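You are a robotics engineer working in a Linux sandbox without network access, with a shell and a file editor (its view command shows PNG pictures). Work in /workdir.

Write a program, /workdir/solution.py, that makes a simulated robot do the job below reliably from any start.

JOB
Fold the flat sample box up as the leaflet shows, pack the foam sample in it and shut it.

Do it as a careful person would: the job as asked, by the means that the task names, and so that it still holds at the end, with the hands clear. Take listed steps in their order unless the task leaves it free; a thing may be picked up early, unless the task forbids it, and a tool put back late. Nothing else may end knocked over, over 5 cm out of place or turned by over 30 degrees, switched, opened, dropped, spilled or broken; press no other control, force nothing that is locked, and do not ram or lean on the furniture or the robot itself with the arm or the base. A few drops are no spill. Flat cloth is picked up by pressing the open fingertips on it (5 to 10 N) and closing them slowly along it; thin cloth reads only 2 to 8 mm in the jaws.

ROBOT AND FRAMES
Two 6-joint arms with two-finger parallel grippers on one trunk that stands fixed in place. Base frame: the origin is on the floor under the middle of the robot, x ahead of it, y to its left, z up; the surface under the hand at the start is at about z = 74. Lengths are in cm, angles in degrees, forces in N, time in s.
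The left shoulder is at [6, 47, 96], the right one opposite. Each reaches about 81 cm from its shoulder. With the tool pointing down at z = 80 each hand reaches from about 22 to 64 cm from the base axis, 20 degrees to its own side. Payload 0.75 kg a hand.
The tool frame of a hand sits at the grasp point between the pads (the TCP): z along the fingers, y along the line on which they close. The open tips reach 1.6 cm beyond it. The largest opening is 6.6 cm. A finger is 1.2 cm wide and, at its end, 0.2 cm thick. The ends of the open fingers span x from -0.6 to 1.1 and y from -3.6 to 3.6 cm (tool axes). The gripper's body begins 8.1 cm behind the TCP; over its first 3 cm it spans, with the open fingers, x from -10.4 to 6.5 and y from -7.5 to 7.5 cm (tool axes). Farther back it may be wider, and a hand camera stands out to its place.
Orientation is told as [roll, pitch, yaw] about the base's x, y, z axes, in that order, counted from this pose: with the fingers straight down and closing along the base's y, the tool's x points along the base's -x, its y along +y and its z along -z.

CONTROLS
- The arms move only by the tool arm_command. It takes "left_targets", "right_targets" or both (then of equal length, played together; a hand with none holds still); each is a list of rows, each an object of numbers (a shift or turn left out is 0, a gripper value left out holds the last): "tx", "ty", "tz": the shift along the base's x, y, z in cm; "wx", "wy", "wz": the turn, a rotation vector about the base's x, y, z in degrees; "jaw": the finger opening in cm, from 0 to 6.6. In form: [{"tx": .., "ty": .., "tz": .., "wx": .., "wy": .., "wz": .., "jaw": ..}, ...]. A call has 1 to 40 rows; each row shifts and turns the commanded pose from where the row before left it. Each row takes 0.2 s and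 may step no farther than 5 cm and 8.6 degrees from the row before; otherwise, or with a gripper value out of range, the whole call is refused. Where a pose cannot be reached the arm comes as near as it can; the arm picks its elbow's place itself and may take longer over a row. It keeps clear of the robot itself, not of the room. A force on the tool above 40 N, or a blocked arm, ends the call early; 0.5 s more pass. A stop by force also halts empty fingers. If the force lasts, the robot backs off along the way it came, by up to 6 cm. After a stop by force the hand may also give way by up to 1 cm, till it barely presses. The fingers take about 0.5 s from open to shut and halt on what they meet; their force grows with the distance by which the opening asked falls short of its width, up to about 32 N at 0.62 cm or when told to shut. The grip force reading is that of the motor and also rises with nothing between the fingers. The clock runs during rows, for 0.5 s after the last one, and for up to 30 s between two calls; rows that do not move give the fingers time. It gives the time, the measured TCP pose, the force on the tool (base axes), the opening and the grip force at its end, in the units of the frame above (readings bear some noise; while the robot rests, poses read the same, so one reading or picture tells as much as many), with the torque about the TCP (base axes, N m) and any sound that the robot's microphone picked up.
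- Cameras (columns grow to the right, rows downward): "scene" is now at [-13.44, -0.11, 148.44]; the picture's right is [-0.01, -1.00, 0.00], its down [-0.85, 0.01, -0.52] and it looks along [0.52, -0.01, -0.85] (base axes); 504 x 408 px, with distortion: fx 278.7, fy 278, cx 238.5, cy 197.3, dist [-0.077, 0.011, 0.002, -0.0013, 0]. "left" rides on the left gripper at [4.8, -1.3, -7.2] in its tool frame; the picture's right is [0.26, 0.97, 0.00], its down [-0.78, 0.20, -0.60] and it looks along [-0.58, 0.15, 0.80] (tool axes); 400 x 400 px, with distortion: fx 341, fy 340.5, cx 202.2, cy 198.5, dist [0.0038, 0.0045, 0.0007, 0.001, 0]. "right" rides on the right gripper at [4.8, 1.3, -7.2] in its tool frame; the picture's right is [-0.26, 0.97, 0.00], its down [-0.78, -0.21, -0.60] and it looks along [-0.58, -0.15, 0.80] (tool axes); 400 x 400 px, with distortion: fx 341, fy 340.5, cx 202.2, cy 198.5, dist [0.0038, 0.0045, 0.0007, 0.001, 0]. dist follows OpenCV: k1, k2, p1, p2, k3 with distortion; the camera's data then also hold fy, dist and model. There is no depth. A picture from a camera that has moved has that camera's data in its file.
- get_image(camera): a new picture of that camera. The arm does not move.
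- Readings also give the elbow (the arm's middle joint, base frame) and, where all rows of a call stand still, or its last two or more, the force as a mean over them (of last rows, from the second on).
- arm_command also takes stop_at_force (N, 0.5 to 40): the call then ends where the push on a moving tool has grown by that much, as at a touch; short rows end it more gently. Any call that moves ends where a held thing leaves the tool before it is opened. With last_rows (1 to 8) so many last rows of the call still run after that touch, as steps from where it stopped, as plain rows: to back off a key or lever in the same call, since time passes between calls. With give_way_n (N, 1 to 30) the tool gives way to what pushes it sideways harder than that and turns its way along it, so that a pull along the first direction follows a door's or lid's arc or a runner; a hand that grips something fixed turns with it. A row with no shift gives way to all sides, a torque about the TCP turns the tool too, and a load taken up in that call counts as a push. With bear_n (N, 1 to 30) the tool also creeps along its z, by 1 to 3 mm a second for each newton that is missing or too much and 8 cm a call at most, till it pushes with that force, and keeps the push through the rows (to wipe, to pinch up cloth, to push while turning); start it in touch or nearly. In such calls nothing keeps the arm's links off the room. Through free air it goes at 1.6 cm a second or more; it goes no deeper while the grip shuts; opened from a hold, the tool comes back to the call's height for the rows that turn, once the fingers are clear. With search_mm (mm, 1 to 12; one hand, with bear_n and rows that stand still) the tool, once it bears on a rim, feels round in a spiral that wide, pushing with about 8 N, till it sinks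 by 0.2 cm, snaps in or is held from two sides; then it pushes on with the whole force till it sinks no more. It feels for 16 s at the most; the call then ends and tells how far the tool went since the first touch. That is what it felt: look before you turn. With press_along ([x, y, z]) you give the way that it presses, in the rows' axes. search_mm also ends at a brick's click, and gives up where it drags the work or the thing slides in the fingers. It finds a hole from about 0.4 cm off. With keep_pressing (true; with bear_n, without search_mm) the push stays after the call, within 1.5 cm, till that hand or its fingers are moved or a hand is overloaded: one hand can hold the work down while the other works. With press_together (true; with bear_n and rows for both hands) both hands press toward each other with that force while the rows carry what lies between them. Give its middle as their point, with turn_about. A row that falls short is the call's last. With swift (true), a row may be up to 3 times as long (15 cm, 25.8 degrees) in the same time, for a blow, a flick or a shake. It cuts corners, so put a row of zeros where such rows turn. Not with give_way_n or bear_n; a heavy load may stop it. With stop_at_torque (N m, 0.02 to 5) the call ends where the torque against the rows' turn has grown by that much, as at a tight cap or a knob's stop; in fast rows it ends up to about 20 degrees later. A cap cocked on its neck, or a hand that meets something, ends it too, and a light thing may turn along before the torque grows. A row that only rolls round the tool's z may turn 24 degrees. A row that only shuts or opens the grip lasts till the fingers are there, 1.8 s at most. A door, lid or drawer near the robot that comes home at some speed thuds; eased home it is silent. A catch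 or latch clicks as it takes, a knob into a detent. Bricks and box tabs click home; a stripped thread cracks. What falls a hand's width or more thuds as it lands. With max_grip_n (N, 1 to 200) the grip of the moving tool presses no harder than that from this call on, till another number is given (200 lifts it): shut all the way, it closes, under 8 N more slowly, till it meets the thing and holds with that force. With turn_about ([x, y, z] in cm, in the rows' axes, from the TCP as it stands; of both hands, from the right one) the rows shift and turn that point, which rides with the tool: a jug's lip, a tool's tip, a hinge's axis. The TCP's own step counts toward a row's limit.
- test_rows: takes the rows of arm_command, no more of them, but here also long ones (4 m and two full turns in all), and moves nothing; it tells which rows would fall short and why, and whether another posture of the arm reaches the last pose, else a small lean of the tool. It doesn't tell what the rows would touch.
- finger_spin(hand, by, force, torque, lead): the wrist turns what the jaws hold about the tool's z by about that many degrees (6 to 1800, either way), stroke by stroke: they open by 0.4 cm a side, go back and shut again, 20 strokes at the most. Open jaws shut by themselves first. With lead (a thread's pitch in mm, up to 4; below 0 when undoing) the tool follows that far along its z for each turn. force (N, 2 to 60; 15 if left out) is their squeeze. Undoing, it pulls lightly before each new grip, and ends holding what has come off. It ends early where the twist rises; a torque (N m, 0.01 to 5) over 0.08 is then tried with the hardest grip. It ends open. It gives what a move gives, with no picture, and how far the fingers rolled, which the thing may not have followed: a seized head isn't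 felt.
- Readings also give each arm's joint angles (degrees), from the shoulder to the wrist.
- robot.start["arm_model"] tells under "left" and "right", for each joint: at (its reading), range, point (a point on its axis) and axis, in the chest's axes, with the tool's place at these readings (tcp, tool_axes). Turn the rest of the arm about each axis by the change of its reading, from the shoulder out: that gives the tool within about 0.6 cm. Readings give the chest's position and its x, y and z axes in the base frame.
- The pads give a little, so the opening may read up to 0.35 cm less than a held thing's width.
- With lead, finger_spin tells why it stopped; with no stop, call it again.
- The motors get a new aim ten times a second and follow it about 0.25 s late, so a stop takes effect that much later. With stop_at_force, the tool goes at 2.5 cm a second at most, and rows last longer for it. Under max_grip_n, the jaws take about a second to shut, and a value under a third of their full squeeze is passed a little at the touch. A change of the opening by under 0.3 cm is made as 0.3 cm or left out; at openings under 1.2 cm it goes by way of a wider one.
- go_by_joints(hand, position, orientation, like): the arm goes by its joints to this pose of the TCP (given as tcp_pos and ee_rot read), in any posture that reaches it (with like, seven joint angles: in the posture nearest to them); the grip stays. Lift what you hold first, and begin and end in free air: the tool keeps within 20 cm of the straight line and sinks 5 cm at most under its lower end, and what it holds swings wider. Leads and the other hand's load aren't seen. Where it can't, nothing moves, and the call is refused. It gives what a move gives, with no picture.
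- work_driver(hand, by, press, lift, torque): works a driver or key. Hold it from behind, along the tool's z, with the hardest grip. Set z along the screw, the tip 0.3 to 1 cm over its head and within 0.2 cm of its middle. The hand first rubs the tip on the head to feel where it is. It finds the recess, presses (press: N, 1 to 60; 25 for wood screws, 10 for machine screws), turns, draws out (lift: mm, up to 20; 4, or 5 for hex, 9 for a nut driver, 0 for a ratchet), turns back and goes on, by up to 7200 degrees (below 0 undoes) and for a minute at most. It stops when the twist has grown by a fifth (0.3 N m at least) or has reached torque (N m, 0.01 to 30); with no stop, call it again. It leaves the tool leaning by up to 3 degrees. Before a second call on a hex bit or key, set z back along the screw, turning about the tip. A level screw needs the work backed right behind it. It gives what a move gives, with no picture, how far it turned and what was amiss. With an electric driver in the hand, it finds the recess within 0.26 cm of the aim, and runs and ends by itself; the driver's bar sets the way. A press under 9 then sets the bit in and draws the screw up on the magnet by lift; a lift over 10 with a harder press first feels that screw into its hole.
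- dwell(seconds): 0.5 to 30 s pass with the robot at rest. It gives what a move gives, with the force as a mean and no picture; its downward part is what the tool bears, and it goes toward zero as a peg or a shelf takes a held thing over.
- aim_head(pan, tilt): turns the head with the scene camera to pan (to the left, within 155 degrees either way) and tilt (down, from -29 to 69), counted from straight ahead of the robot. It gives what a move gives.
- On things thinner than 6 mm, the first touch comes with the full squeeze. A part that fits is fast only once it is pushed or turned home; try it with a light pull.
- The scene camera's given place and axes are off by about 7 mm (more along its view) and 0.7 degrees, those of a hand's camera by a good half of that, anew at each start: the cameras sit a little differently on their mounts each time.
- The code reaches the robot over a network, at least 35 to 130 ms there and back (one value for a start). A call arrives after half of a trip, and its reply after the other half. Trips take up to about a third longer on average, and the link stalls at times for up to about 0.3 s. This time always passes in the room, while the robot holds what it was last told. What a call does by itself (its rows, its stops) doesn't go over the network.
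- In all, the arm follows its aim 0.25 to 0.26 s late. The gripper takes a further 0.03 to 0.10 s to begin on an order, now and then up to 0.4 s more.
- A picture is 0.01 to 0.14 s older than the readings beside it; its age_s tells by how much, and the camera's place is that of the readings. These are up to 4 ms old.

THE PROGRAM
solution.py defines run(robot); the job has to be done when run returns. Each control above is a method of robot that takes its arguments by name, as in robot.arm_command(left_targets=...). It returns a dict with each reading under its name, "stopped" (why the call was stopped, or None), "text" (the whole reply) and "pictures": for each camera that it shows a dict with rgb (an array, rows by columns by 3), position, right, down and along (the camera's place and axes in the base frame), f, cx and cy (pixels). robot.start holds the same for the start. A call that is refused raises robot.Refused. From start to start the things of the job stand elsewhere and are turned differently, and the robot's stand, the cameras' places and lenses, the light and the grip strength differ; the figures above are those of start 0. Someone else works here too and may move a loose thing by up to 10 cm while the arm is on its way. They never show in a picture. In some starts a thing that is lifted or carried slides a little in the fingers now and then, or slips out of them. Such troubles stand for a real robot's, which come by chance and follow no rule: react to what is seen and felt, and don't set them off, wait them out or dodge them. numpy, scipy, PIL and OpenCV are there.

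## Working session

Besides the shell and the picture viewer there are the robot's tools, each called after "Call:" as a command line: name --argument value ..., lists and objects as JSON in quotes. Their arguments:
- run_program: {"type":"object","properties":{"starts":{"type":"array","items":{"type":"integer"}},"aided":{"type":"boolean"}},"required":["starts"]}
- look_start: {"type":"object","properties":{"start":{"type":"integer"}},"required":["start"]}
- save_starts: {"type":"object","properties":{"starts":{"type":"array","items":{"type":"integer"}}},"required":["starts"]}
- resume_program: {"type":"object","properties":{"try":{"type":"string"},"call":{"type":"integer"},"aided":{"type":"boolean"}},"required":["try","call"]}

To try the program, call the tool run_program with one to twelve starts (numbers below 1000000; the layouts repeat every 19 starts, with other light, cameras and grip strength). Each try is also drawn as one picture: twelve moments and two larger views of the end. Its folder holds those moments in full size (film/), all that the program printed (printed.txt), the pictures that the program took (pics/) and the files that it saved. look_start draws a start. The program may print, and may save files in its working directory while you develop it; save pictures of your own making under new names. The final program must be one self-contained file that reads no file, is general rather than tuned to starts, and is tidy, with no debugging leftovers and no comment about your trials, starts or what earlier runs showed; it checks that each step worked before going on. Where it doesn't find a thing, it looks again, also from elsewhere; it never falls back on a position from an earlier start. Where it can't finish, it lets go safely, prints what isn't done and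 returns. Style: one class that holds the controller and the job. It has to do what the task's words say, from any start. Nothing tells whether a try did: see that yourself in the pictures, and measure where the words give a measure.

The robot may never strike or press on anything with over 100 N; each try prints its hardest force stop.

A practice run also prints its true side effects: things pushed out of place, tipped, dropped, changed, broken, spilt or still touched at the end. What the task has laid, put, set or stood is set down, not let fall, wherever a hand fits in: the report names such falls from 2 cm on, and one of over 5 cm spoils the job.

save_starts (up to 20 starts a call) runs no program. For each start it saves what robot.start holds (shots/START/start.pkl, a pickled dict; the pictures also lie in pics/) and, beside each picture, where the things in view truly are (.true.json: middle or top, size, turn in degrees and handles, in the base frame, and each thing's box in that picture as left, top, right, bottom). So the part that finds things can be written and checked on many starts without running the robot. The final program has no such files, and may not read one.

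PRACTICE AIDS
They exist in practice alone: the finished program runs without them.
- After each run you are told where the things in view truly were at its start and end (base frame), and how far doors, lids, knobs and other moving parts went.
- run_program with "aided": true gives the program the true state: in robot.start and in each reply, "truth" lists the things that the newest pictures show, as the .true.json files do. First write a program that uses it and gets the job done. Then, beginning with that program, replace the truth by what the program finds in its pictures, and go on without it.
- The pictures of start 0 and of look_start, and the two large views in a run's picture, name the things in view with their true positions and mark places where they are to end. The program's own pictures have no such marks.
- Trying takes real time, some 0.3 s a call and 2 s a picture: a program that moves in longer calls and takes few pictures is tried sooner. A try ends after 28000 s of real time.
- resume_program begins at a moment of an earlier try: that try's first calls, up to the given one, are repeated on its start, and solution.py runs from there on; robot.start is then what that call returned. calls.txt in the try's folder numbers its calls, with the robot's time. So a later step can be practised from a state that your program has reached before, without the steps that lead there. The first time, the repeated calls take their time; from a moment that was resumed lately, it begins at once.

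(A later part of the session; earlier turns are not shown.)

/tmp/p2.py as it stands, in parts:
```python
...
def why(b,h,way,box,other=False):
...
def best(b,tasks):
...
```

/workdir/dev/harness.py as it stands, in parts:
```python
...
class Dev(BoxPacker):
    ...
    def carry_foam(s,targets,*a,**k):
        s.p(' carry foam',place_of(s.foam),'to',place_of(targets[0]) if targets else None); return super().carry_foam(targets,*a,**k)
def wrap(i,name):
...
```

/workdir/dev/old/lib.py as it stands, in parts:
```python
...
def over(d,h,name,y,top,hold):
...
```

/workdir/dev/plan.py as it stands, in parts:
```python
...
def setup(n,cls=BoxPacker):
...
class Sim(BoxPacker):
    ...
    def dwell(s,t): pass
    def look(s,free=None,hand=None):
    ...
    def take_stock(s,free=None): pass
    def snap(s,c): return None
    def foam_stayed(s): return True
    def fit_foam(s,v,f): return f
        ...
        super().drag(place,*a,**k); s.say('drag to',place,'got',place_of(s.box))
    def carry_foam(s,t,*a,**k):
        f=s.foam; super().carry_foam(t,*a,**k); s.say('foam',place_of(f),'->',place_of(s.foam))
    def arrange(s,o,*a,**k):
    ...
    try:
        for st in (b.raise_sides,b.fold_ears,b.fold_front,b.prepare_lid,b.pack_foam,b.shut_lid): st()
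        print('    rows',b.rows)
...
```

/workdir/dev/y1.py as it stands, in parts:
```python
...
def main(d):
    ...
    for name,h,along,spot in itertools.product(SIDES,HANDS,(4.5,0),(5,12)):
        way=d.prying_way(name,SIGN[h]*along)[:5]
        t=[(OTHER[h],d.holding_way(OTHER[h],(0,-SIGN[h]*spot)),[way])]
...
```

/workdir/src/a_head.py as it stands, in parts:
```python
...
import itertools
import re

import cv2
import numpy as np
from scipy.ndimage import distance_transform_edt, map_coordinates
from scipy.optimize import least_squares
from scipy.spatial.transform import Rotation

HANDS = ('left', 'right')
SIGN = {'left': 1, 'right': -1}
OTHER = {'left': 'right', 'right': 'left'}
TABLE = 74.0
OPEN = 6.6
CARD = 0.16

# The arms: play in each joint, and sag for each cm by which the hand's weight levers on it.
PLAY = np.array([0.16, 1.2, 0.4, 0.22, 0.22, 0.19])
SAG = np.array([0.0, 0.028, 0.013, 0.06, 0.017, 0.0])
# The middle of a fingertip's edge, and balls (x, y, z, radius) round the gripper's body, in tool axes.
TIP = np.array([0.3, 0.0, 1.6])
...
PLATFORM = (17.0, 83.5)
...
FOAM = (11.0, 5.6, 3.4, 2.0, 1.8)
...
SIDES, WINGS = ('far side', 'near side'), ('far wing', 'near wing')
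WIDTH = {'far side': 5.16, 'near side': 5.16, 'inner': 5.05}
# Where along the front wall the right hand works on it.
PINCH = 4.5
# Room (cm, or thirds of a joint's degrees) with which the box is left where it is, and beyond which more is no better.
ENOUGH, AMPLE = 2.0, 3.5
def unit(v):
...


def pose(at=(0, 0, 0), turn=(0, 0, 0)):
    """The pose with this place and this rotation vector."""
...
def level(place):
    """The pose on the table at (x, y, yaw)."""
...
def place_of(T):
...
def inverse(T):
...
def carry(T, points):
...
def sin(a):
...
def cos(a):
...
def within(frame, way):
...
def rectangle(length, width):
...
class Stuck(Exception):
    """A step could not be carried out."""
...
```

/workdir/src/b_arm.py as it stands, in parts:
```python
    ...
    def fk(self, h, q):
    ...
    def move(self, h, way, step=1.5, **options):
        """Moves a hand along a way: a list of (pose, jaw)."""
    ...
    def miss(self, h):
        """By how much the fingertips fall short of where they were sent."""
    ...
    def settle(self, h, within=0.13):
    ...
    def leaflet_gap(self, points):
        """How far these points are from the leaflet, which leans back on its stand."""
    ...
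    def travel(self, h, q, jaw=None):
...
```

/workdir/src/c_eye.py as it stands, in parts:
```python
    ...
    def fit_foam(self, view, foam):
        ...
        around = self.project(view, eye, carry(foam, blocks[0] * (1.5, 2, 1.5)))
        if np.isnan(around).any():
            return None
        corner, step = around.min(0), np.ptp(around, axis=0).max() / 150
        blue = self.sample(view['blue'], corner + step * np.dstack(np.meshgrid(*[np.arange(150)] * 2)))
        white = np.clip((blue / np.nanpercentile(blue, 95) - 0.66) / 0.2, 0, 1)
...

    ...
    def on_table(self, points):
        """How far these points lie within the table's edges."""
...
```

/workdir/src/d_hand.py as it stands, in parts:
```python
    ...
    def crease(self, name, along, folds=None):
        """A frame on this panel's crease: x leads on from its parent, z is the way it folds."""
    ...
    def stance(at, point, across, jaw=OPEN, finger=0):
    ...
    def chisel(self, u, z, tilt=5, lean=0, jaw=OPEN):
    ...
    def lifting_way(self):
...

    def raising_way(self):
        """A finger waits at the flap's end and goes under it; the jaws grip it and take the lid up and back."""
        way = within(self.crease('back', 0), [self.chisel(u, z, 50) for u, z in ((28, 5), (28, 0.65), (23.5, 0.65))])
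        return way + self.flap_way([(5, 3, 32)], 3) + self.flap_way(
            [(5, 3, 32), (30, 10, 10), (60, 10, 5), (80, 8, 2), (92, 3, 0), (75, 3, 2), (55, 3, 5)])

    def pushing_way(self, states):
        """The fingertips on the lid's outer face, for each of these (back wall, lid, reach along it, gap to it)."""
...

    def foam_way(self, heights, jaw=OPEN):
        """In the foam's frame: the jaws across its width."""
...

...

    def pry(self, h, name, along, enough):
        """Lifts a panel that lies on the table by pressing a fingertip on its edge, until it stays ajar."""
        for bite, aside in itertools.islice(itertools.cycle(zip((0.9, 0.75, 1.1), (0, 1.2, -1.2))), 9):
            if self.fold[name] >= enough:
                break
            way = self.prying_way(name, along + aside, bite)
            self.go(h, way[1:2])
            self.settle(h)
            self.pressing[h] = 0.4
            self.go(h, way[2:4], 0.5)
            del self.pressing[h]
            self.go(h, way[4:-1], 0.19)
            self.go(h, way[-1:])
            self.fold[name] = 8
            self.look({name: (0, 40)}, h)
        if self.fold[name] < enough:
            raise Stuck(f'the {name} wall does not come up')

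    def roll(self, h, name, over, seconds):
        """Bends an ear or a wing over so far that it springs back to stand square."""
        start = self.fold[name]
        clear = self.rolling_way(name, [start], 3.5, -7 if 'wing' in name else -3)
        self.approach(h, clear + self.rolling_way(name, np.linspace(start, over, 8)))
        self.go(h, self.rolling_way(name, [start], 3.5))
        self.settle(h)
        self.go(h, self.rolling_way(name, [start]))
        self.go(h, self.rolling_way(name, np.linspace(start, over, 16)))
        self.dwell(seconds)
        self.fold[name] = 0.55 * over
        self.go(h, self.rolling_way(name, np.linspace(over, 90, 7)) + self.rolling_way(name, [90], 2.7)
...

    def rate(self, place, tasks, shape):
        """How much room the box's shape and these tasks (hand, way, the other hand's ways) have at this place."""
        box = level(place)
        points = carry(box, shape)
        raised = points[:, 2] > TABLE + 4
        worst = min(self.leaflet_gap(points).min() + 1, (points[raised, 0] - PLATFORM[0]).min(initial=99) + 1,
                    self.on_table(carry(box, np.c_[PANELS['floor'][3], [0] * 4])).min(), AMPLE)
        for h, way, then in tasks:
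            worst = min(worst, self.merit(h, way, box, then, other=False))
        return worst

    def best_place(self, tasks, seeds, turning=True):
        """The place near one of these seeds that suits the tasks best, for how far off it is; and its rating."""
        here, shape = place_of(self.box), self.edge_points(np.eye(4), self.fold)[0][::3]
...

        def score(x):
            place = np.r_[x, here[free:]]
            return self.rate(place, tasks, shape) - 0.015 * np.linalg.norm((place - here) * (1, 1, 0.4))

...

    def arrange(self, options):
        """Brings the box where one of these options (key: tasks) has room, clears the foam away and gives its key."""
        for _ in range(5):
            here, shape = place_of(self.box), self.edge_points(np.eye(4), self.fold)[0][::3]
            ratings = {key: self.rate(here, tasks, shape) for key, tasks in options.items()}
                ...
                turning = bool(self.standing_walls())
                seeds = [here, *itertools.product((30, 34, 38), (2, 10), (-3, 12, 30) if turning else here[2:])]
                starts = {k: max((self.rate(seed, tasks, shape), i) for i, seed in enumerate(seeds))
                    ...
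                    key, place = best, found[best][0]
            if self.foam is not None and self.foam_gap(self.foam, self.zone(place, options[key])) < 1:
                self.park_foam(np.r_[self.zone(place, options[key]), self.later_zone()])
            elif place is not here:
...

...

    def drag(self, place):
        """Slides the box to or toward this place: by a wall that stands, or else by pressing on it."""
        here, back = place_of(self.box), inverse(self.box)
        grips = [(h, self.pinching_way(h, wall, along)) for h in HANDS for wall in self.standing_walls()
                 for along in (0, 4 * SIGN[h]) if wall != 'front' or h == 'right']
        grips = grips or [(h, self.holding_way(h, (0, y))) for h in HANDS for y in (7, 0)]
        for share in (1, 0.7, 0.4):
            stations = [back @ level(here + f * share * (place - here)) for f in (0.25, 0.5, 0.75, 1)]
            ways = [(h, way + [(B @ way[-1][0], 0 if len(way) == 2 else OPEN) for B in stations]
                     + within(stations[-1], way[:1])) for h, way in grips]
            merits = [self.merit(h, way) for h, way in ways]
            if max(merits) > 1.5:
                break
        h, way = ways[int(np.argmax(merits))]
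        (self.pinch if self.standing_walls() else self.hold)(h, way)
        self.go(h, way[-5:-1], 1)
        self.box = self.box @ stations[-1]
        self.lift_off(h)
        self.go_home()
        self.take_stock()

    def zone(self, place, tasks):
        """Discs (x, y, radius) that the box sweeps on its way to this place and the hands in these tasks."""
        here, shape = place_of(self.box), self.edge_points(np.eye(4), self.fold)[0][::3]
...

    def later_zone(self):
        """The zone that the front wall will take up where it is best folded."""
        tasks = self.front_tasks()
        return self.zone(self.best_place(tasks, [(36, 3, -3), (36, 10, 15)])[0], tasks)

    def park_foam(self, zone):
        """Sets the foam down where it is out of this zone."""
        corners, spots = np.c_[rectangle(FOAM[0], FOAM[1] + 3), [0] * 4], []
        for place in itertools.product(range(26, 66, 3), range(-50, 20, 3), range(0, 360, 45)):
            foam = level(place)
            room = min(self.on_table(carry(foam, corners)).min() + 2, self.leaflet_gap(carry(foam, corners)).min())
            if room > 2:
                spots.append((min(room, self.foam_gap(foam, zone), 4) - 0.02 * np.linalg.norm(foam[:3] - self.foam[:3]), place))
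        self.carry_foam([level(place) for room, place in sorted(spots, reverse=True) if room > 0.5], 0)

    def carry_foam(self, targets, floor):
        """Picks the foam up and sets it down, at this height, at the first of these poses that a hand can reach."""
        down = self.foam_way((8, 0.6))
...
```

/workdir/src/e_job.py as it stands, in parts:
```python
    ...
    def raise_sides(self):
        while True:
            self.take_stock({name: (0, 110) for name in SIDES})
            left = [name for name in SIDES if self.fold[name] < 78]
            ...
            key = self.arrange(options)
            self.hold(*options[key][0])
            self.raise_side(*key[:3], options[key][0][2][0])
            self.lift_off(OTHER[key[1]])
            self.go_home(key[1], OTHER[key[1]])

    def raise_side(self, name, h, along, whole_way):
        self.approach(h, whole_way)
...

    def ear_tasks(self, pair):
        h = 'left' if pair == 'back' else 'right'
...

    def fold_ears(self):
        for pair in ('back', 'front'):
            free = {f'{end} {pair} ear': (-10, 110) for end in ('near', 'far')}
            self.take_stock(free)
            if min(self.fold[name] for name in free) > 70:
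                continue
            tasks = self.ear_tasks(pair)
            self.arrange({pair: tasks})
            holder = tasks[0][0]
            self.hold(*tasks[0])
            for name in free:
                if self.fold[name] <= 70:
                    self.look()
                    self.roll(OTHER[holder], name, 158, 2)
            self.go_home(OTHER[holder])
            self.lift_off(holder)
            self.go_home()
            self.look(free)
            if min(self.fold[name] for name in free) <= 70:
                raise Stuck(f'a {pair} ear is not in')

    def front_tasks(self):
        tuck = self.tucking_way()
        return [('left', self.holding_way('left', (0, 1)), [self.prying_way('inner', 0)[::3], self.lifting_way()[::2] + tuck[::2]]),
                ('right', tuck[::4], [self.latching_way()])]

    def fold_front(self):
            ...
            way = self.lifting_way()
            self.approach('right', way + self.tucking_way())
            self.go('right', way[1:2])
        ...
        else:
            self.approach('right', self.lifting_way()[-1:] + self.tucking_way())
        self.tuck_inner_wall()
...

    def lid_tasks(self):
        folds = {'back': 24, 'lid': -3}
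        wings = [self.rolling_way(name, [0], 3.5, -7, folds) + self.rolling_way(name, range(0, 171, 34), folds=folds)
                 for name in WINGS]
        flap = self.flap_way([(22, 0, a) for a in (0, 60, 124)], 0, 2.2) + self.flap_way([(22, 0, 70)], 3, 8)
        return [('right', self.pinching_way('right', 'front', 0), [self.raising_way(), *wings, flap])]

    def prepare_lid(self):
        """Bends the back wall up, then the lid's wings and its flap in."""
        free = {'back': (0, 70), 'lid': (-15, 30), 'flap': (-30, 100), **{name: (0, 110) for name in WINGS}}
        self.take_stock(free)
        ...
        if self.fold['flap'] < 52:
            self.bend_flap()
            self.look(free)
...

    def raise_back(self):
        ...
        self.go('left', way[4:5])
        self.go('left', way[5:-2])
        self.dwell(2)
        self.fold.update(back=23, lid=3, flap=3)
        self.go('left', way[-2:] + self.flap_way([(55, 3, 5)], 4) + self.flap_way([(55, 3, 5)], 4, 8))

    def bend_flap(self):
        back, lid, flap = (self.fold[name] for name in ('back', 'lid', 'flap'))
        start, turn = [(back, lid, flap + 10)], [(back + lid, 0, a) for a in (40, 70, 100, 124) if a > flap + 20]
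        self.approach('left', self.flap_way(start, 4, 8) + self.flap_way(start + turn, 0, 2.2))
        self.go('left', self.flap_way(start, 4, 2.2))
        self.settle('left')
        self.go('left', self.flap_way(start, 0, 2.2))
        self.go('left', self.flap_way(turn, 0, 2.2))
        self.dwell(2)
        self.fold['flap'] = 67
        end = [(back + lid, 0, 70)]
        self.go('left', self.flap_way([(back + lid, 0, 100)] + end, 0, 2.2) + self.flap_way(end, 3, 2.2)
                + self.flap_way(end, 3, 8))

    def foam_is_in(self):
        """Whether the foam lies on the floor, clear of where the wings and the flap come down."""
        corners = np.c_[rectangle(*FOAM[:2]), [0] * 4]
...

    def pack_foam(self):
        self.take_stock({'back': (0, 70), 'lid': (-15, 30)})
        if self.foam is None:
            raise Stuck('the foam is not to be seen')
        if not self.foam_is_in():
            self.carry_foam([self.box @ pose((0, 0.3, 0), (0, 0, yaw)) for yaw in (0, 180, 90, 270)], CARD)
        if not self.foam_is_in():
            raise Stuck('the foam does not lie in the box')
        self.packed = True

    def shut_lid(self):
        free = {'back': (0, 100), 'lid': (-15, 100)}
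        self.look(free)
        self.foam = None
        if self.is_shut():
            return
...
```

```bash
cd /workdir; cp -r src /tmp/src_bak1; python3 - <<'E'
import re
def sub(f,a,b,c=1):
    s=open(f).read(); assert s.count(a)>=1,(f,a); open(f,'w').write(s.replace(a,b) if c==0 else s.replace(a,b,c))
def func(f,name,new):
    s=open(f).read()
    m=re.search(r'\n(    @staticmethod\n)?    def '+name+r'\(.*?(?=\n\n    (def |@|# -----)|\n\n\n|\Z)',s,re.S); assert m,name
    open(f,'w').write(s[:m.start()]+('\n'+new.strip('\n') if new else '')+s[m.end()+(0 if new else 1):])
open('/workdir/dev/ed.py','w').write('''import re
A,B,C,D,E=['/workdir/src/'+n+'.py' for n in ('a_head','b_arm','c_eye','d_hand','e_job')]
def sub(f,a,b,c=1):
    s=open(f).read(); assert s.count(a)>=1,(f,a); open(f,'w').write(s.replace(a,b) if c==0 else s.replace(a,b,c))
def func(f,name,new):
    s=open(f).read()
    m=re.search(r'\\n(    @staticmethod\\n)?    def '+name+r'\\(.*?(?=\\n\\n    (def |@|# -----)|\\n\\n\\n|\\n?\\Z)',s,re.S); assert m,name
    open(f,'w').write(s[:m.start()]+('\\n'+new.strip('\\n') if new else '')+s[m.end()+(0 if new else 1):])
''')
E
python3 - <<'X'
exec(open('/workdir/dev/ed.py').read())
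sub(A,'''# Room (cm, or''','''# The place (x, y, yaw) at which both arms reach the box best.
BENCH = np.array([36.0, 2.0, 3.0])
# Room (cm, or''')
func(D,'prying_way','''
    def prying_way(self, name, along, bite=1.1, tilt=6, yaw=0):
        """A fingertip comes down beside a flat panel's edge, bears on it, takes it up in an arc and leaves it."""
        length, table = WIDTH[name], -CARD / 2
        spots = [(length + 0.8, z) for z in (7, 0.6, table)]
        spots += [((length - bite) * cos(a), table + length * sin(a)) for a in (0, 10, 20, 30, 40)]
        spots.append((length + 0.8, spots[-1][1]))
        T, jaw = self.chisel(0, 0, tilt)
        return within(self.crease(name, along), [(pose((u, 0, z), (0, 0, yaw)) @ T, jaw) for u, z in spots])
''')
func(D,'raising_way','''
    def raising_way(self):
        """A finger waits at the flap's end and goes under it; the jaws grip it, stand the back wall up and bend the lid."""
        way = within(self.crease('back', 0), [self.chisel(u, z, 50) for u, z in ((28, 5), (28, 0.65), (23.5, 0.65))])
        return way + self.flap_way([(5, 3, 32)], 3) + self.flap_way(
            [(5, 3, 32), (30, 10, 10), (60, 10, 5), (80, 8, 2), (92, 3, 0), (60, 30, 0), (40, 55, 0), (27, 73, -5)])
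''')
func(D,'foam_way','''
    def foam_way(self, heights, jaw=OPEN, lean=0):
        """In the foam's frame: the jaws across its width."""
        return [self.stance((0, 0, z + 0.48 * abs(sin(lean))), (sin(lean), 0, -cos(lean)), (0, 1, 0), jaw) for z in heights]
''')
func(D,'merit','''
    def scope(self, h, way, frame=None, other=None):
        """How much room this way leaves to the joints and round the arm."""
        q = self.joints(h, way, frame)
        leeway = self.leeway(h, q) / 3
        return min(leeway, self.room(h, q, max(jaw for _, jaw in way), other)) if leeway > 0 else leeway

    def merit(self, h, way, frame=None, then=(), other=None):
        """The scope of this way and then of the other hand's ways; the fingers' better order is chosen."""
        merits = []
        for self.flip[h] in (0, 1):
            merit = self.scope(h, way, frame, other)
            for theirs in then:
                if merit > max(merits, default=-np.inf):
                    merit = min(merit, self.merit(OTHER[h], theirs, frame, other=self.joints(h, way[-1:], frame)[0]))
            merits.append(merit)
        self.flip[h] = int(np.argmax(merits))
        return max(merits)
''')
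func(D,'pry','''
    def pry(self, h, name, along, enough):
        """Lifts a panel that lies on the table by pressing a fingertip on its edge, until it stays ajar."""
        edge = self.box @ self.crease(name, along)
        # A finger that pushes away from its shoulder digs in by itself.
        outward = -edge[:2, 0] @ unit(edge[:2, 3] - self.links[h][0][:2])
        grips = zip(*map(itertools.cycle, ((0, 0.3, -0.2), (6, 5, 8, 6, 9), (22, -22, 0, -22), (0, 1, -1, 0.5, -0.5, 0, 1))))
        for extra, tilt, yaw, aside in itertools.islice(grips, 20):
            if self.fold[name] >= enough:
                return
            ways = [self.prying_way(name, along + aside, 1.1 - 0.25 * outward + extra, tilt, y) for y in (yaw, -yaw, 0)]
            way = next((way for way in ways if self.scope(h, way) > 1.5), ways[-1])
            self.go(h, way[1:2])
            self.settle(h)
            self.pressing[h] = 0.27 - 0.17 * outward
            try:
                self.go(h, way[2:4], 0.5, stop_at_force=None)
                self.pressing[h] = 0
                way = within(pose((0, 0, -self.miss(h)[2] - 0.15)), way)
                self.go(h, way[3:4])
                del self.pressing[h]
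                self.go(h, way[4:-1], 0.5)
            except Stuck:
                self.pressing.pop(h, None)
            self.go(h, way[-1:])
            self.fold[name] = 8
            self.look({name: (0, 40)}, h)
        raise Stuck(f'the {name} wall does not come up')
'''.replace(', stop_at_force=None',''))
func(D,'rate','''
    def rate(self, place, tasks, shape):
        """How much room the box's shape and these tasks (hand, way, the other hand's ways) have at this place."""
        box = level(place)
        points = carry(box, shape)
        raised = points[:, 2] > TABLE + 4
        bearing = rectangle(15, 17) if min(self.fold[name] for name in EARS) > 70 else rectangle(8, 8)
        worst = min(self.leaflet_gap(points).min() + 1, (points[raised, 0] - PLATFORM[0]).min(initial=99) + 1,
                    self.on_table(carry(box, np.c_[bearing, [0] * 4])).min() + 1, AMPLE)
        for h, way, then in tasks:
            worst = min(worst, self.merit(h, way, box, then, other=False))
        return worst
''')
sub(A,'''WIDTH = {''','''EARS = ('near back ear', 'far back ear', 'near front ear', 'far front ear')
WIDTH = {''')
sub(D,"0.015 * np.linalg.norm((place - here) * (1, 1, 0.4))","0.015 * np.linalg.norm((place - BENCH) * (1, 1, 0.4))")
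sub(D,"The place near one of these seeds that suits the tasks best, for how far off it is; and its rating.","The place near one of these seeds that suits the tasks best, and its rating.")
sub(D,"seeds = [here, *itertools.product((30, 34, 38), (2, 10), (-3, 12, 30) if turning else here[2:])]","seeds = [here, *itertools.product((30, 35, 40), (-2, 8), (0, 15, 35) if turning else here[2:])]")
sub(D,"for _ in range(5):\n            here","for _ in range(7):\n            here")
func(D,'drag','''
    def drag(self, place):
        """Slides the box to or toward this place: by a wall that stands, or by pressing on it if it need not turn."""
        here, back = place_of(self.box), inverse(self.box)
        grips = [(h, self.pinching_way(h, wall, along)) for h in HANDS for wall in self.standing_walls()
                 for along in (0, 5, -5) if wall != 'front' or h == 'right']
        if abs(place[2] - here[2]) < 4:
            grips += [(h, self.holding_way(h, (x, y))) for h in HANDS for x, y in ((0, 0), (0, 4 * SIGN[h]), (-3, 0), (3, 0))]
        choices = []
        for share, (h, way) in itertools.product((1, 0.7, 0.4), grips):
            stations = [back @ level(here + f * share * (place - here)) for f in (0.25, 0.5, 0.75, 1)]
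            pinched = len(way) == 2
            way = way + [(B @ way[-1][0], 0 if pinched else OPEN) for B in stations] + within(stations[-1], way[:1])
            choices.append((min(self.merit(h, way), 2.2) + share + 0.2 * pinched, len(choices), h, way, pinched, stations[-1]))
        _, _, h, way, pinched, shift = max(choices)
        (self.pinch if pinched else self.hold)(h, way)
        self.go(h, way[-5:-1], 1)
        self.move(h, [(pose(self.miss(h) * (1, 1, 0)) @ self.fk(h, self.goal[h]), self.jaw[h])])
        self.box = self.box @ shift
        self.lift_off(h)
        self.go_home()
        self.take_stock()
''')
func(D,'later_zone','''
    def later_zone(self):
        """The zone that the front wall will take up where it is best folded."""
        tasks = self.front_tasks()
        return self.zone(self.best_place(tasks, [BENCH, BENCH + (3, 0, 15)])[0], tasks)
''')
func(D,'park_foam','''
    def park_foam(self, zone):
        """Sets the foam down, within easy reach, where it is out of this zone."""
        corners, spots = np.c_[rectangle(FOAM[0], FOAM[1] + 3), [0] * 4], []
        for place in itertools.product(range(26, 66, 3), range(-50, 20, 3), range(0, 360, 45)):
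            foam = level(place)
            room = min(self.on_table(carry(foam, corners)).min() + 2, self.leaflet_gap(carry(foam, corners)).min())
            if room > 2:
                spots.append((min(room, self.foam_gap(foam, zone), 7) - 0.02 * np.linalg.norm(foam[:3] - self.foam[:3]), place))
        targets = (level(place) for room, place in sorted(spots, reverse=True) if room > 0.5)
        self.carry_foam((T for T in targets if self.merit('right', self.foam_way((8, 0.6)), T) > 3), 0, (0, 20, -20, 35, -35))
''')
func(D,'carry_foam','''
    def carry_foam(self, targets, floor, leans=(0,)):
        """Picks the foam up and sets it down, at this height, at the first of these poses that a hand can reach."""
        grips = [(h, lean) for lean in leans for h in HANDS[::-1] if self.merit(h, self.foam_way((8, 0.6), lean=lean), self.foam) > 2]
        for target, (h, lean) in ((target, grip) for target in targets for grip in grips):
            down = self.foam_way((8, 0.6), lean=lean)
            if self.merit(h, down + within(inverse(self.foam) @ target, down), self.foam) > 2:
                break
        else:
            raise Stuck('no hand can carry the foam')

        def reach(frame, height, jaw, step=1.5, **options):
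            self.go(h, self.foam_way([height], jaw, lean), step, frame, **options)

        self.travel(h, self.joints(h, down[:1], self.foam)[0], OPEN)
        seen = self.fit_foam(self.snap(h), self.foam) if self.foam_stayed() else None
        if seen is None:
            raise Stuck('the foam is not where it was')
        self.foam = start = seen @ pose(turn=(0, 0, 180 * ((inverse(self.foam) @ seen)[0, 0] < 0)))
        reach(start, 4.2, OPEN)
        self.settle(h)
        reach(start, 0.6, OPEN, 1)
        reach(start, 0.6, 0, max_grip_n=4)
        self.dwell(1.5)
        if self.reading[f'{h}_opening'] < 2.5:
            raise Stuck('the jaws missed the foam')
        self.foam = None
        self.carrying.add(h)
        height = 0.6 + self.clearance(start, target)
        reach(start, height, 0)
        change = self.joints(h, down[1:], target)[0] - self.goal[h]
        turn = SIGN[h] * (change[5] - change[0])
        turn += (place_of(inverse(start) @ target)[2] - turn + 180) % 360 - 180
        self.go(h, [step for f in np.linspace(0, 1, 7) for step in within(
            level(place_of(start) + f * np.r_[(target - start)[:2, 3], turn]), self.foam_way([height], 0, lean))], 2.5, np.eye(4))
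        reach(target, 0.6 + floor, 0)
        self.settle(h)
        self.carrying.clear()
        reach(target, 0.6 + floor, OPEN, max_grip_n=200)
        reach(target, 9, OPEN)
        self.foam = target
        self.go_home()
        self.take_stock()
''')
sub(C,'''        if np.isnan(around).any():
            return None
        corner, step = around.min(0), np.ptp(around, axis=0).max() / 150
''','''        around = np.clip(around[np.isfinite(around).all(1)], 0, view['rgb'].shape[1::-1])
        if len(around) < 4 or np.ptp(around, axis=0).min() < 10:
            return None
        corner, step = around.min(0), np.ptp(around, axis=0).max() / 150
''')
sub(E,"        while True:\n            self.take_stock({name: (0, 110) for name in SIDES})","        for _ in range(6):\n            self.take_stock({name: (0, 110) for name in SIDES})")
sub(E,"            self.hold(*options[key][0])\n            self.raise_side","            self.hold(*options[key][0], push=2.2)\n            self.raise_side")
sub(E,"            self.go_home(key[1], OTHER[key[1]])\n","            self.go_home(key[1], OTHER[key[1]])\n        raise Stuck('the sides do not stay up')\n")
func(E,'ear_tasks','''
    def ear_task(self, name, spot):
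        holder = 'right' if 'back' in name else 'left'
        way = self.rolling_way(name, [0], 3.5, -3) + self.rolling_way(name, range(0, 161, 32))
        return holder, self.holding_way(holder, (0, SIGN[holder] * spot)), [way]
''')
func(E,'fold_ears','''
    def fold_ears(self):
        free = {name: (-10, 110) for name in EARS}
        for _ in range(8):
            self.take_stock(free)
            left = [name for name in EARS if self.fold[name] < 70]
            if not left:
                return
            options = {(name, spot): [self.ear_task(name, spot)] for name in left for spot in (3, 0)}
            name, spot = self.arrange(options)
            holder, hold, _ = self.ear_task(name, spot)
            pair = [name]
            for twin in left:
                tasks = options[twin, spot]
                if twin != name and tasks[0][0] == holder and not self.foam_in_way(place_of(self.box), tasks):
                    if self.merit(holder, hold, then=tasks[0][2] + options[name, spot][0][2], other=False) > 1.5:
                        pair.append(twin)
            self.hold(holder, hold, [options[name, spot][0][2][0] for name in pair])
            for name in pair:
                self.look()
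                self.roll(OTHER[holder], name, 158, 2)
            self.go_home(OTHER[holder])
            self.lift_off(holder)
            self.go_home()
        raise Stuck('the ears do not stay in')
''')
sub(D,"if self.foam is not None and self.foam_gap(self.foam, self.zone(place, options[key])) < 1:","if self.foam_in_way(place, options[key]):")
sub(D,"    def later_zone(self):","""    def foam_in_way(self, place, tasks):
        return self.foam is not None and not self.packed and self.foam_gap(self.foam, self.zone(place, tasks)) < 1

    def later_zone(self):""")
sub(E,"self.holding_way('left', (0, 1))","self.holding_way('left', (0, 2))")
sub(E,"""        self.hold(*tasks[0])
        if self.fold['front'] < 25:""","""        self.hold(*tasks[0], push=2.2)
        if self.fold['front'] < 25:""")
sub(E,"self.approach('right', way + self.tucking_way())","self.approach('right', way + self.tucking_way(), then=[self.latching_way()])")
sub(E,"self.approach('right', self.lifting_way()[-1:] + self.tucking_way())","self.approach('right', self.lifting_way()[-1:] + self.tucking_way(), then=[self.latching_way()])")
func(E,'lid_tasks','''
    def lid_tasks(self):
        folds = {'back': 35, 'lid': 32}
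        ways = [self.rolling_way(name, [0], 3.5, -7, folds) + self.rolling_way(name, range(0, 171, 34), folds=folds)
                for name in WINGS]
        ways.append(self.flap_way([(35, 32, 0)], 4, 7) + self.flap_way([(20, 2, a) for a in (0, 60, 124)], 0, 2.2))
        if self.fold['back'] < 12:
            ways.append(self.raising_way())
        return [('right', self.pinching_way('right', 'front', 0), ways)]
''')
sub(E,"free = {'back': (0, 70), 'lid': (-15, 30), 'flap'","free = {'back': (0, 70), 'lid': (-15, 60), 'flap'")
sub(E,'''        self.go('left', way[5:-2])
        self.dwell(2)
        self.fold.update(back=23, lid=3, flap=3)
        self.go('left', way[-2:] + self.flap_way([(55, 3, 5)], 4) + self.flap_way([(55, 3, 5)], 4, 8))
''','''        self.go('left', way[5:-3])
        self.dwell(2)
        self.go('left', way[-3:])
        self.dwell(3)
        self.fold.update(back=35, lid=33, flap=0)
        rest = [(36, 36, 0)]
        self.go('left', self.flap_way(rest) + self.flap_way(rest, 4) + self.flap_way(rest, 4, 7))
''')
func(E,'bend_flap','''
    def bend_flap(self):
        """The left hand draws the lid down by its flap, which it can then roll over."""
        back, lid, flap = (self.fold[name] for name in ('back', 'lid', 'flap'))
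        start = [(back, lid, flap)]
        turn = [((back + 20) / 2, (lid + 2) / 2, flap)] + [(20, 2, a) for a in (10, 40, 70, 100, 124) if a > flap]
        self.approach('left', self.flap_way(start, 4, 7) + self.flap_way(start + turn, 0, 2.2))
        self.go('left', self.flap_way(start, 4, 2.2))
        self.settle('left')
        self.go('left', self.flap_way(start, 0, 2.2))
        self.go('left', self.flap_way(turn, 0, 2.2))
        self.dwell(2)
        self.fold.update(back=24, lid=12, flap=67)
        end = [(24, 12, 70)]
        self.go('left', self.flap_way([(22, 6, 100)] + end, 0, 2.2) + self.flap_way(end, 3, 2.2) + self.flap_way(end, 3, 7))
''')
func(E,'pack_foam','''
    def pack_foam(self):
        self.take_stock({'back': (0, 70), 'lid': (-15, 60)})
        if self.foam is None:
            raise Stuck('the foam is not to be seen')
        if not self.foam_is_in():
            down = self.foam_way((8, 0.6))
            if self.merit('right', down, self.foam) < 2.2:
                self.park_foam(self.zone(place_of(self.box), []))
            self.arrange({'foam': [('right', down, [])]})
            self.carry_foam([self.box @ pose((0, 0.3, 0), (0, 0, yaw)) for yaw in (0, 180, 90, 270)], CARD)
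        if not self.foam_is_in():
            raise Stuck('the foam does not lie in the box')
        self.packed = True
''')
X
sed -i "s/s.p(' carry foam',place_of(s.foam),'to',place_of(targets\[0\]) if targets else None); return super().carry_foam(targets,\*a,\*\*k)/s.p(' carry foam',place_of(s.foam)); super().carry_foam(targets,*a,**k); s.p('  to',s.foam is not None and place_of(s.foam))/" dev/harness.py
cat dev/off.py; (python3 dev/plan.py 0 1 2 3 4 5 6 7 8 > /tmp/o1.txt 2>&1 &  python3 dev/plan.py 9 10 11 12 13 14 15 16 17 18 > /tmp/o2.txt 2>&1; wait); cat /tmp/o1.txt /tmp/o2.txt | sed 's/  */ /g; s/\[ /[/g; s/ \]/]/g; s/\. / /g; s/\.\]/]/g' | cut -c1-200 | head -150
```

```text
import sys,pickle,glob,types,numpy as np
np.set_printoptions(precision=1,suppress=True,linewidth=220)
src=''.join(open(f).read() for f in sorted(glob.glob('/workdir/src/[a-y]_*.py')))
exec(compile(src,'src','exec'),globals())
def mk(n=4):
    class R: start=pickle.load(open(f'/workdir/shots/{n}/start.pkl','rb'))
    b=BoxPacker(R)
    for h in HANDS: b.goal[h]=b.home(h)
    return b
def fmap(b,f,xs=range(27,43,2),ys=range(-12,17,4),yaws=(-10,0,10,20,30)):
    print('      '+'   '.join(f'yaw {w:3d} y={ys[0]}..{ys[-1]}'.ljust(3*len(ys)) for w in yaws))
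    for x in xs:
        row=[]
        for w in yaws:
            s=''
            for y in ys:
                b.box=pose((x,y,TABLE),(0,0,w))
                for h in HANDS: b.goal[h]=b.home(h)
                m=f(); s+='  .' if m<0 else f'{min(m,9):3.0f}'
            row.append(s)
        print(f'x={x:3d}',' | '.join(row))
def held(b,h,at):
    way=b.holding_way(h,at); m=b.merit(h,b.box,way); b.goal[h]=b.ik(h,b.placed(h,b.box,way)[-1][0]); return m
0 [31.4 1.5 -12] table [44.5 8 0] leaflet [52.2 9.1 -2] foam [34.4 -22.8 118]
 foam [34.4 -22.8 118] -> [26 -32 135]
 arranged ('far side', 'right', -4.5, 5) [31.4 1.5 -12] rate 3.0 2s
 drag to [38.8 -7 7] got [34.3 -1.9 -4.4]
 drag to [38.8 -7 7] got [36.1 -3.9 0.2]
 drag to [38.8 -7 7] got [37.2 -5.2 2.9]
 drag to [37.8 -2.7 10.9] got [37.8 -2.7 10.9]
 arranged ('near side', 'right', -4.5, 5) [37.8 -2.7 10.9] rate 2.7 6s
 arranged ('near front ear', 3) [37.8 -2.7 10.9] rate 2.9 0s
 arranged ('near back ear', 3) [37.8 -2.7 10.9] rate 2.7 0s
 drag to [33.1 1.8 0] got [33.1 1.8 0]
 arranged ('far front ear', 3) [33.1 1.8 0] rate 3.5 1s
 drag to [36.2 1.8 2] got [36.2 1.8 2]
 arranged front [36.2 1.8 2] rate 2.7 1s
 drag to [33.8 1.8 4] got [33.7 1.7 4]
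 arranged lid [33.7 1.7 4] rate 3.5 1s
 arranged foam [33.7 1.7 4] rate 3.5 0s
 foam [26 -32 135] -> [33.7 2 -176]
 arranged shut [33.7 1.7 4] rate 3.5 0s
 rows 2470
1 [40.9 18.4 31] table [53 18 2] leaflet [61.2 26.7 2] foam [46 -14 -79]
 foam [46 -14 -79] -> [59 -26 -90]
 STUCK raise_sides the left hand has no room ['<module>:47', 'raise_sides:1400', 'arrange:39', 'arrange:1211', 'drag:35', 'drag:1235', 'hold:1095', 'approach:1071']
2 [30.5 9.8 8] table [47.5 16 0] leaflet [54.1 20.2 -3] foam [43.5 -16.6 -27]
 arranged ('far side', 'left', 4.5, 5) [30.5 9.8 8] rate 3.5 0s
 foam [43.5 -16.6 -27] -> [56 -29 -90]
 drag to [40 1.8 7] got [40 1.8 7]
 arranged ('near side', 'left', 0, 12) [40 1.8 7] rate 3.5 4s
 arranged ('near front ear', 3) [40 1.8 7] rate 2.9 0s
 arranged ('near back ear', 3) [40 1.8 7] rate 2.7 0s
 drag to [36.2 1.8 3] got [36.2 1.8 3]
 arranged ('far back ear', 3) [36.2 1.8 3] rate 3.5 1s
 arranged ('far front ear', 3) [36.2 1.8 3] rate 2.3 0s
 arranged front [36.2 1.8 3] rate 2.7 0s
 arranged lid [36.2 1.8 3] rate 2.8 0s
 arranged foam [36.2 1.8 3] rate 3.5 0s
 foam [56 -29 -90] -> [36.2 2 3]
 arranged shut [36.2 1.8 3] rate 3.5 0s
 rows 2263
3 [32.1 6.4 14] table [43 14 0] leaflet [50.2 8.6 -2] foam [33.4 -19.2 -160]
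 foam [33.4 -19.2 -160] -> [29 -35 135]
 drag to [29.4 1.8 14] got [29.4 1.8 14]
 arranged ('far side', 'left', 4.5, 5) [29.4 1.8 14] rate 3.5 4s
 drag to [36.9 -8.2 15] got [36.9 -8.2 15]
 arranged ('near side', 'right', -4.5, 5) [36.9 -8.2 15] rate 2.5 2s
 arranged ('near front ear', 3) [36.9 -8.2 15] rate 2.5 0s
 arranged ('near back ear', 3) [36.9 -8.2 15] rate 2.2 0s
 drag to [33.8 1.8 6] got [34.7 -1.3 8.7]
 arranged ('far back ear', 3) [34.7 -1.3 8.7] rate 3.1 1s
 drag to [32.5 -5.8 0] got [32.5 -5.7 -0]
 arranged ('far front ear', 3) [32.5 -5.7 -0] rate 3.5 1s
 drag to [35 1.8 0] got [35 1.8 -0]
 arranged front [35 1.8 -0] rate 2.7 1s
 drag to [31.2 1.8 2] got [31.2 1.8 2]
 arranged lid [31.2 1.8 2] rate 3.5 1s
 arranged foam [31.2 1.8 2] rate 3.5 0s
 foam [29 -35 135] -> [31.2 2 -178]
 arranged shut [31.2 1.8 2] rate 3.5 0s
 rows 2486
4 [36.2 4.1 10] table [53.5 4.5 0] leaflet [61 7 -2.5] foam [36.8 -24.4 47]
 arranged ('far side', 'left', 4.5, 5) [36.2 4.1 10] rate 3.5 0s
 foam [36.8 -24.4 47] -> [38 -41 0]
 drag to [40 1.8 3] got [40 1.8 3]
 arranged ('near side', 'left', 4.5, 5) [40 1.8 3] rate 3.5 5s
 arranged ('far back ear', 3) [40 1.8 3] rate 3.3 0s
 arranged ('near front ear', 3) [40 1.8 3] rate 2.9 0s
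 drag to [36.2 0.5 2] got [36.2 0.5 2]
 arranged ('far front ear', 3) [36.2 0.5 2] rate 3.5 1s
 arranged front [36.2 0.5 2] rate 2.7 0s
 arranged lid [36.2 0.5 2] rate 3.5 0s
 arranged foam [36.2 0.5 2] rate 3.5 0s
 foam [38 -41 0] -> [36.2 0.8 2]
 arranged shut [36.2 0.5 2] rate 3.5 0s
 rows 2122
5 [32 28.4 -6] table [45 27 -1] leaflet [51.7 32 -5] foam [38.2 -4.1 107]
 arranged ('far side', 'left', 4.5, 12) [32 28.4 -6] rate 2.4 0s
 foam [38.2 -4.1 107] -> [59 -26 180]
 drag to [39.4 1.8 13] got [35 17.7 1.6]
 drag to [39.4 1.8 13] got [36.7 11.3 6.2]
 STUCK raise_sides the left hand has no room ['<module>:47', 'raise_sides:1400', 'arrange:39', 'arrange:1211', 'drag:35', 'drag:1235', 'pinch:1106', 'approach:1071']
6 [27.3 14.5 10] table [43.5 22 0] leaflet [50.5 25.1 -4] foam [35.4 -12.2 -176]
 foam [35.4 -12.2 -176] -> [59 -26 180]
 arranged ('far side', 'left', 0, 12) [27.3 14.5 10] rate 2.4 2s
 drag to [38.8 -2 37] got [38.8 -2 37]
 arranged ('near side', 'left', 4.5, 5) [38.8 -2 37] rate 3.2 1s
 arranged ('far back ear', 3) [38.8 -2 37] rate 2.8 0s
 drag to [34.4 1.8 2] got [35.7 0.6 12.5]
 drag to [34.4 1.8 2] got [34.4 1.8 2]
 arranged ('far front ear', 3) [34.4 1.8 2] rate 3.5 2s
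 arranged front [34.4 1.8 2] rate 2.7 0s
 drag to [30.6 1.8 2] got [30.6 1.8 2]
 arranged lid [30.6 1.8 2] rate 3.5 1s
 arranged foam [30.6 1.8 2] rate 3.5 0s
 foam [59 -26 180] -> [30.6 2 -178]
 arranged shut [30.6 1.8 2] rate 3.5 0s
 rows 2216
7 [34.3 19 17] table [46.5 25 3] leaflet [55.5 31.7 7] foam [37.7 -7.3 -173]
 foam [37.7 -7.3 -173] -> [59 -26 180]
 arranged ('far side', 'left', 0, 12) [34.3 19 17] rate 3.3 1s
 drag to [40 1.8 3] got [40 1.8 3]
 arranged ('near side', 'left', 4.5, 5) [40 1.8 3] rate 3.5 1s
 arranged ('far back ear', 3) [40 1.8 3] rate 3.3 0s
 arranged ('near front ear', 3) [40 1.8 3] rate 2.9 0s
 drag to [36.2 0.5 2] got [36.2 0.5 2]
 arranged ('far front ear', 3) [36.2 0.5 2] rate 3.5 0s
 arranged front [36.2 0.5 2] rate 2.7 0s
 arranged lid [36.2 0.5 2] rate 3.5 0s
 arranged foam [36.2 0.5 2] rate 3.5 0s
 foam [59 -26 180] -> [36.2 0.8 -178]
 arranged shut [36.2 0.5 2] rate 3.5 0s
 rows 2186
8 [35.4 11.3 61] table [43 24.5 42.5] leaflet [54.3 26.7 46] foam [56.3 -8.9 170]
 foam [56.3 -8.9 170] -> [59 -26 135]
 drag to [35 -2 61] got [35 -2 61]
 arranged ('far side', 'left', 4.5, 5) [35 -2 61] rate 2.3 2s
 drag to [43.1 -2 15] got [43.1 -2 15]
 arranged ('near side', 'left', 4.5, 5) [43.1 -2 15] rate 3.1 1s
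 arranged ('near front ear', 3) [43.1 -2 15] rate 2.9 0s
 arranged ('near back ear', 3) [43.1 -2 15] rate 2.7 0s
 drag to [36.2 1.8 9] got [36.2 1.7 9]
 arranged ('far back ear', 3) [36.2 1.7 9] rate 3.5 0s
 drag to [37.5 -2 4] got [37.5 -2 4]
 arranged ('far front ear', 3) [37.5 -2 4] rate 3.5 0s
 STUCK fold_front no hand can carry the foam ['<module>:47', 'fold_front:1464', 'arrange:39', 'arrange:1209', 'park_foam:1279', 'carry_foam:37', 'carry_foam:1289']
9 [35.4 13.5 2] table [50.5 12.5 -1] leaflet [54.9 18.3 3] foam [39.8 -20 -135]
 arranged ('far side', 'left', 0, 12) [35.4 13.5 2] rate 3.0 0s
 foam [39.8 -20 -135] -> [29 -32 -90]
 drag to [40 1.8 5] got [40 1.8 5]
 arranged ('near side', 'left', 0, 12) [40 1.8 5] rate 3.5 4s
 arranged ('near front ear', 3) [40 1.8 5] rate 2.9 0s
 arranged ('near back ear', 3) [40 1.8 5] rate 2.7 0s
 drag to [36.2 0.5 2] got [36.2 0.5 2]
 arranged ('far front ear', 3) [36.2 0.5 2] rate 3.5 1s
 arranged front [36.2 0.5 2] rate 2.7 0s
 arranged lid [36.2 0.5 2] rate 2.5 0s
 arranged foam [36.2 0.5 2] rate 3.5 0s
 foam [29 -32 -90] -> [36.2 0.8 2]
 arranged shut [36.2 0.5 2] rate 3.5 0s
 rows 2091
10 [32.6 22.8 12] table [48.5 25.5 0] leaflet [57.7 20.3 3] foam [39.5 -5.1 98]
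 foam [39.5 -5.1 98] -> [59 -26 180]
 arranged ('far side', 'left', 4.5, 12) [32.6 22.8 12] rate 3.0 1s
 drag to [40 1.8 3] got [40 1.7 3]
 arranged ('near side', 'left', 4.5, 5) [40 1.7 3] rate 3.5 2s
 arranged ('far back ear', 3) [40 1.7 3] rate 3.3 0s
 arranged ('near front ear', 3) [40 1.7 3] rate 2.9 0s
 drag to [36.2 0.5 2] got [36.2 0.5 2]
 arranged ('far front ear', 3) [36.2 0.5 2] rate 3.5 1s
 arranged front [36.2 0.5 2] rate 2.7 0s
 arranged lid [36.2 0.5 2] rate 3.5 0s
```

```bash
cd /workdir; grep -E "^[0-9]|STUCK|!!|rows" /tmp/o1.txt /tmp/o2.txt -h | sed 's/  */ /g; s/\[ /[/g; s/ \]/]/g; s/\. / /g; s/\.\]/]/g' | cut -c1-170 | awk '/^[0-9]/{printf "\n%s:",$1; next}{printf "%s",$0}'; echo; cat > /tmp/q.py <<'E'
__name__='x'
exec(open('/tmp/p2.py').read().split('for n in map')[0])
b=setup(1); 
for p in [(40.9,18.4,31),(36,10,31),(36,2,31)]:
  b.box=level(p)
  for h in HANDS:
    for xy in ((0,0),(0,4*SIGN[h]),(0,12),(0,-10)):
        print(p,h,xy,why(b,h,b.holding_way(h,xy),b.box)[1])
E
python3 /tmp/q.py
```

```text
0: rows 2470
1: STUCK raise_sides the left hand has no room ['<module>:47', 'raise_sides:1400', 'arrange:39', 'arrange:1211', 'drag:35', 'drag:1235', 'hold:1095', 'approach:1071']
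2: rows 2263
3: rows 2486
4: rows 2122
5: STUCK raise_sides the left hand has no room ['<module>:47', 'raise_sides:1400', 'arrange:39', 'arrange:1211', 'drag:35', 'drag:1235', 'pinch:1106', 'approach:1071']
6: rows 2216
7: rows 2186
8: STUCK fold_front no hand can carry the foam ['<module>:47', 'fold_front:1464', 'arrange:39', 'arrange:1209', 'park_foam:1279', 'carry_foam:37', 'carry_foam:1289']
9: rows 2091
10: rows 2216
11: rows 2273
12: rows 2367
13: rows 2002
14: rows 2260
15: rows 2204
16: rows 2283
17: rows 2150
18: rows 2203
(40.9, 18.4, 31) left (0, 0) lee=0.5
(40.9, 18.4, 31) left (0, 4) lee=1.2
(40.9, 18.4, 31) left (0, 12) lee=2.9
(40.9, 18.4, 31) left (0, -10) lee=1.2 tab=3.6
(40.9, 18.4, 31) right (0, 0) lee=-5.6
(40.9, 18.4, 31) right (0, -4) lee=-5.6
(40.9, 18.4, 31) right (0, 12) lee=-5.6
(40.9, 18.4, 31) right (0, -10) lee=-5.6
(36, 10, 31) left (0, 0) lee=-2.1
(36, 10, 31) left (0, 4) lee=-1.4
(36, 10, 31) left (0, 12) lee=-1.1 plat=2.8 tab=3.6
(36, 10, 31) left (0, -10) lee=0.9 tab=3.6
(36, 10, 31) right (0, 0) lee=-0.1
(36, 10, 31) right (0, -4) lee=1.5
(36, 10, 31) right (0, 12) lee=-5.6
(36, 10, 31) right (0, -10) lee=3.0 tab=3.6
(36, 2, 31) left (0, 0) lee=-1.1 tab=3.6
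(36, 2, 31) left (0, 4) lee=-2.8 tab=3.6
(36, 2, 31) left (0, 12) lee=-30.0 plat=2.8 tab=3.6
(36, 2, 31) left (0, -10) tab=3.6
(36, 2, 31) right (0, 0) 
(36, 2, 31) right (0, -4) 
(36, 2, 31) right (0, 12) lee=1.8
(36, 2, 31) right (0, -10) 
```

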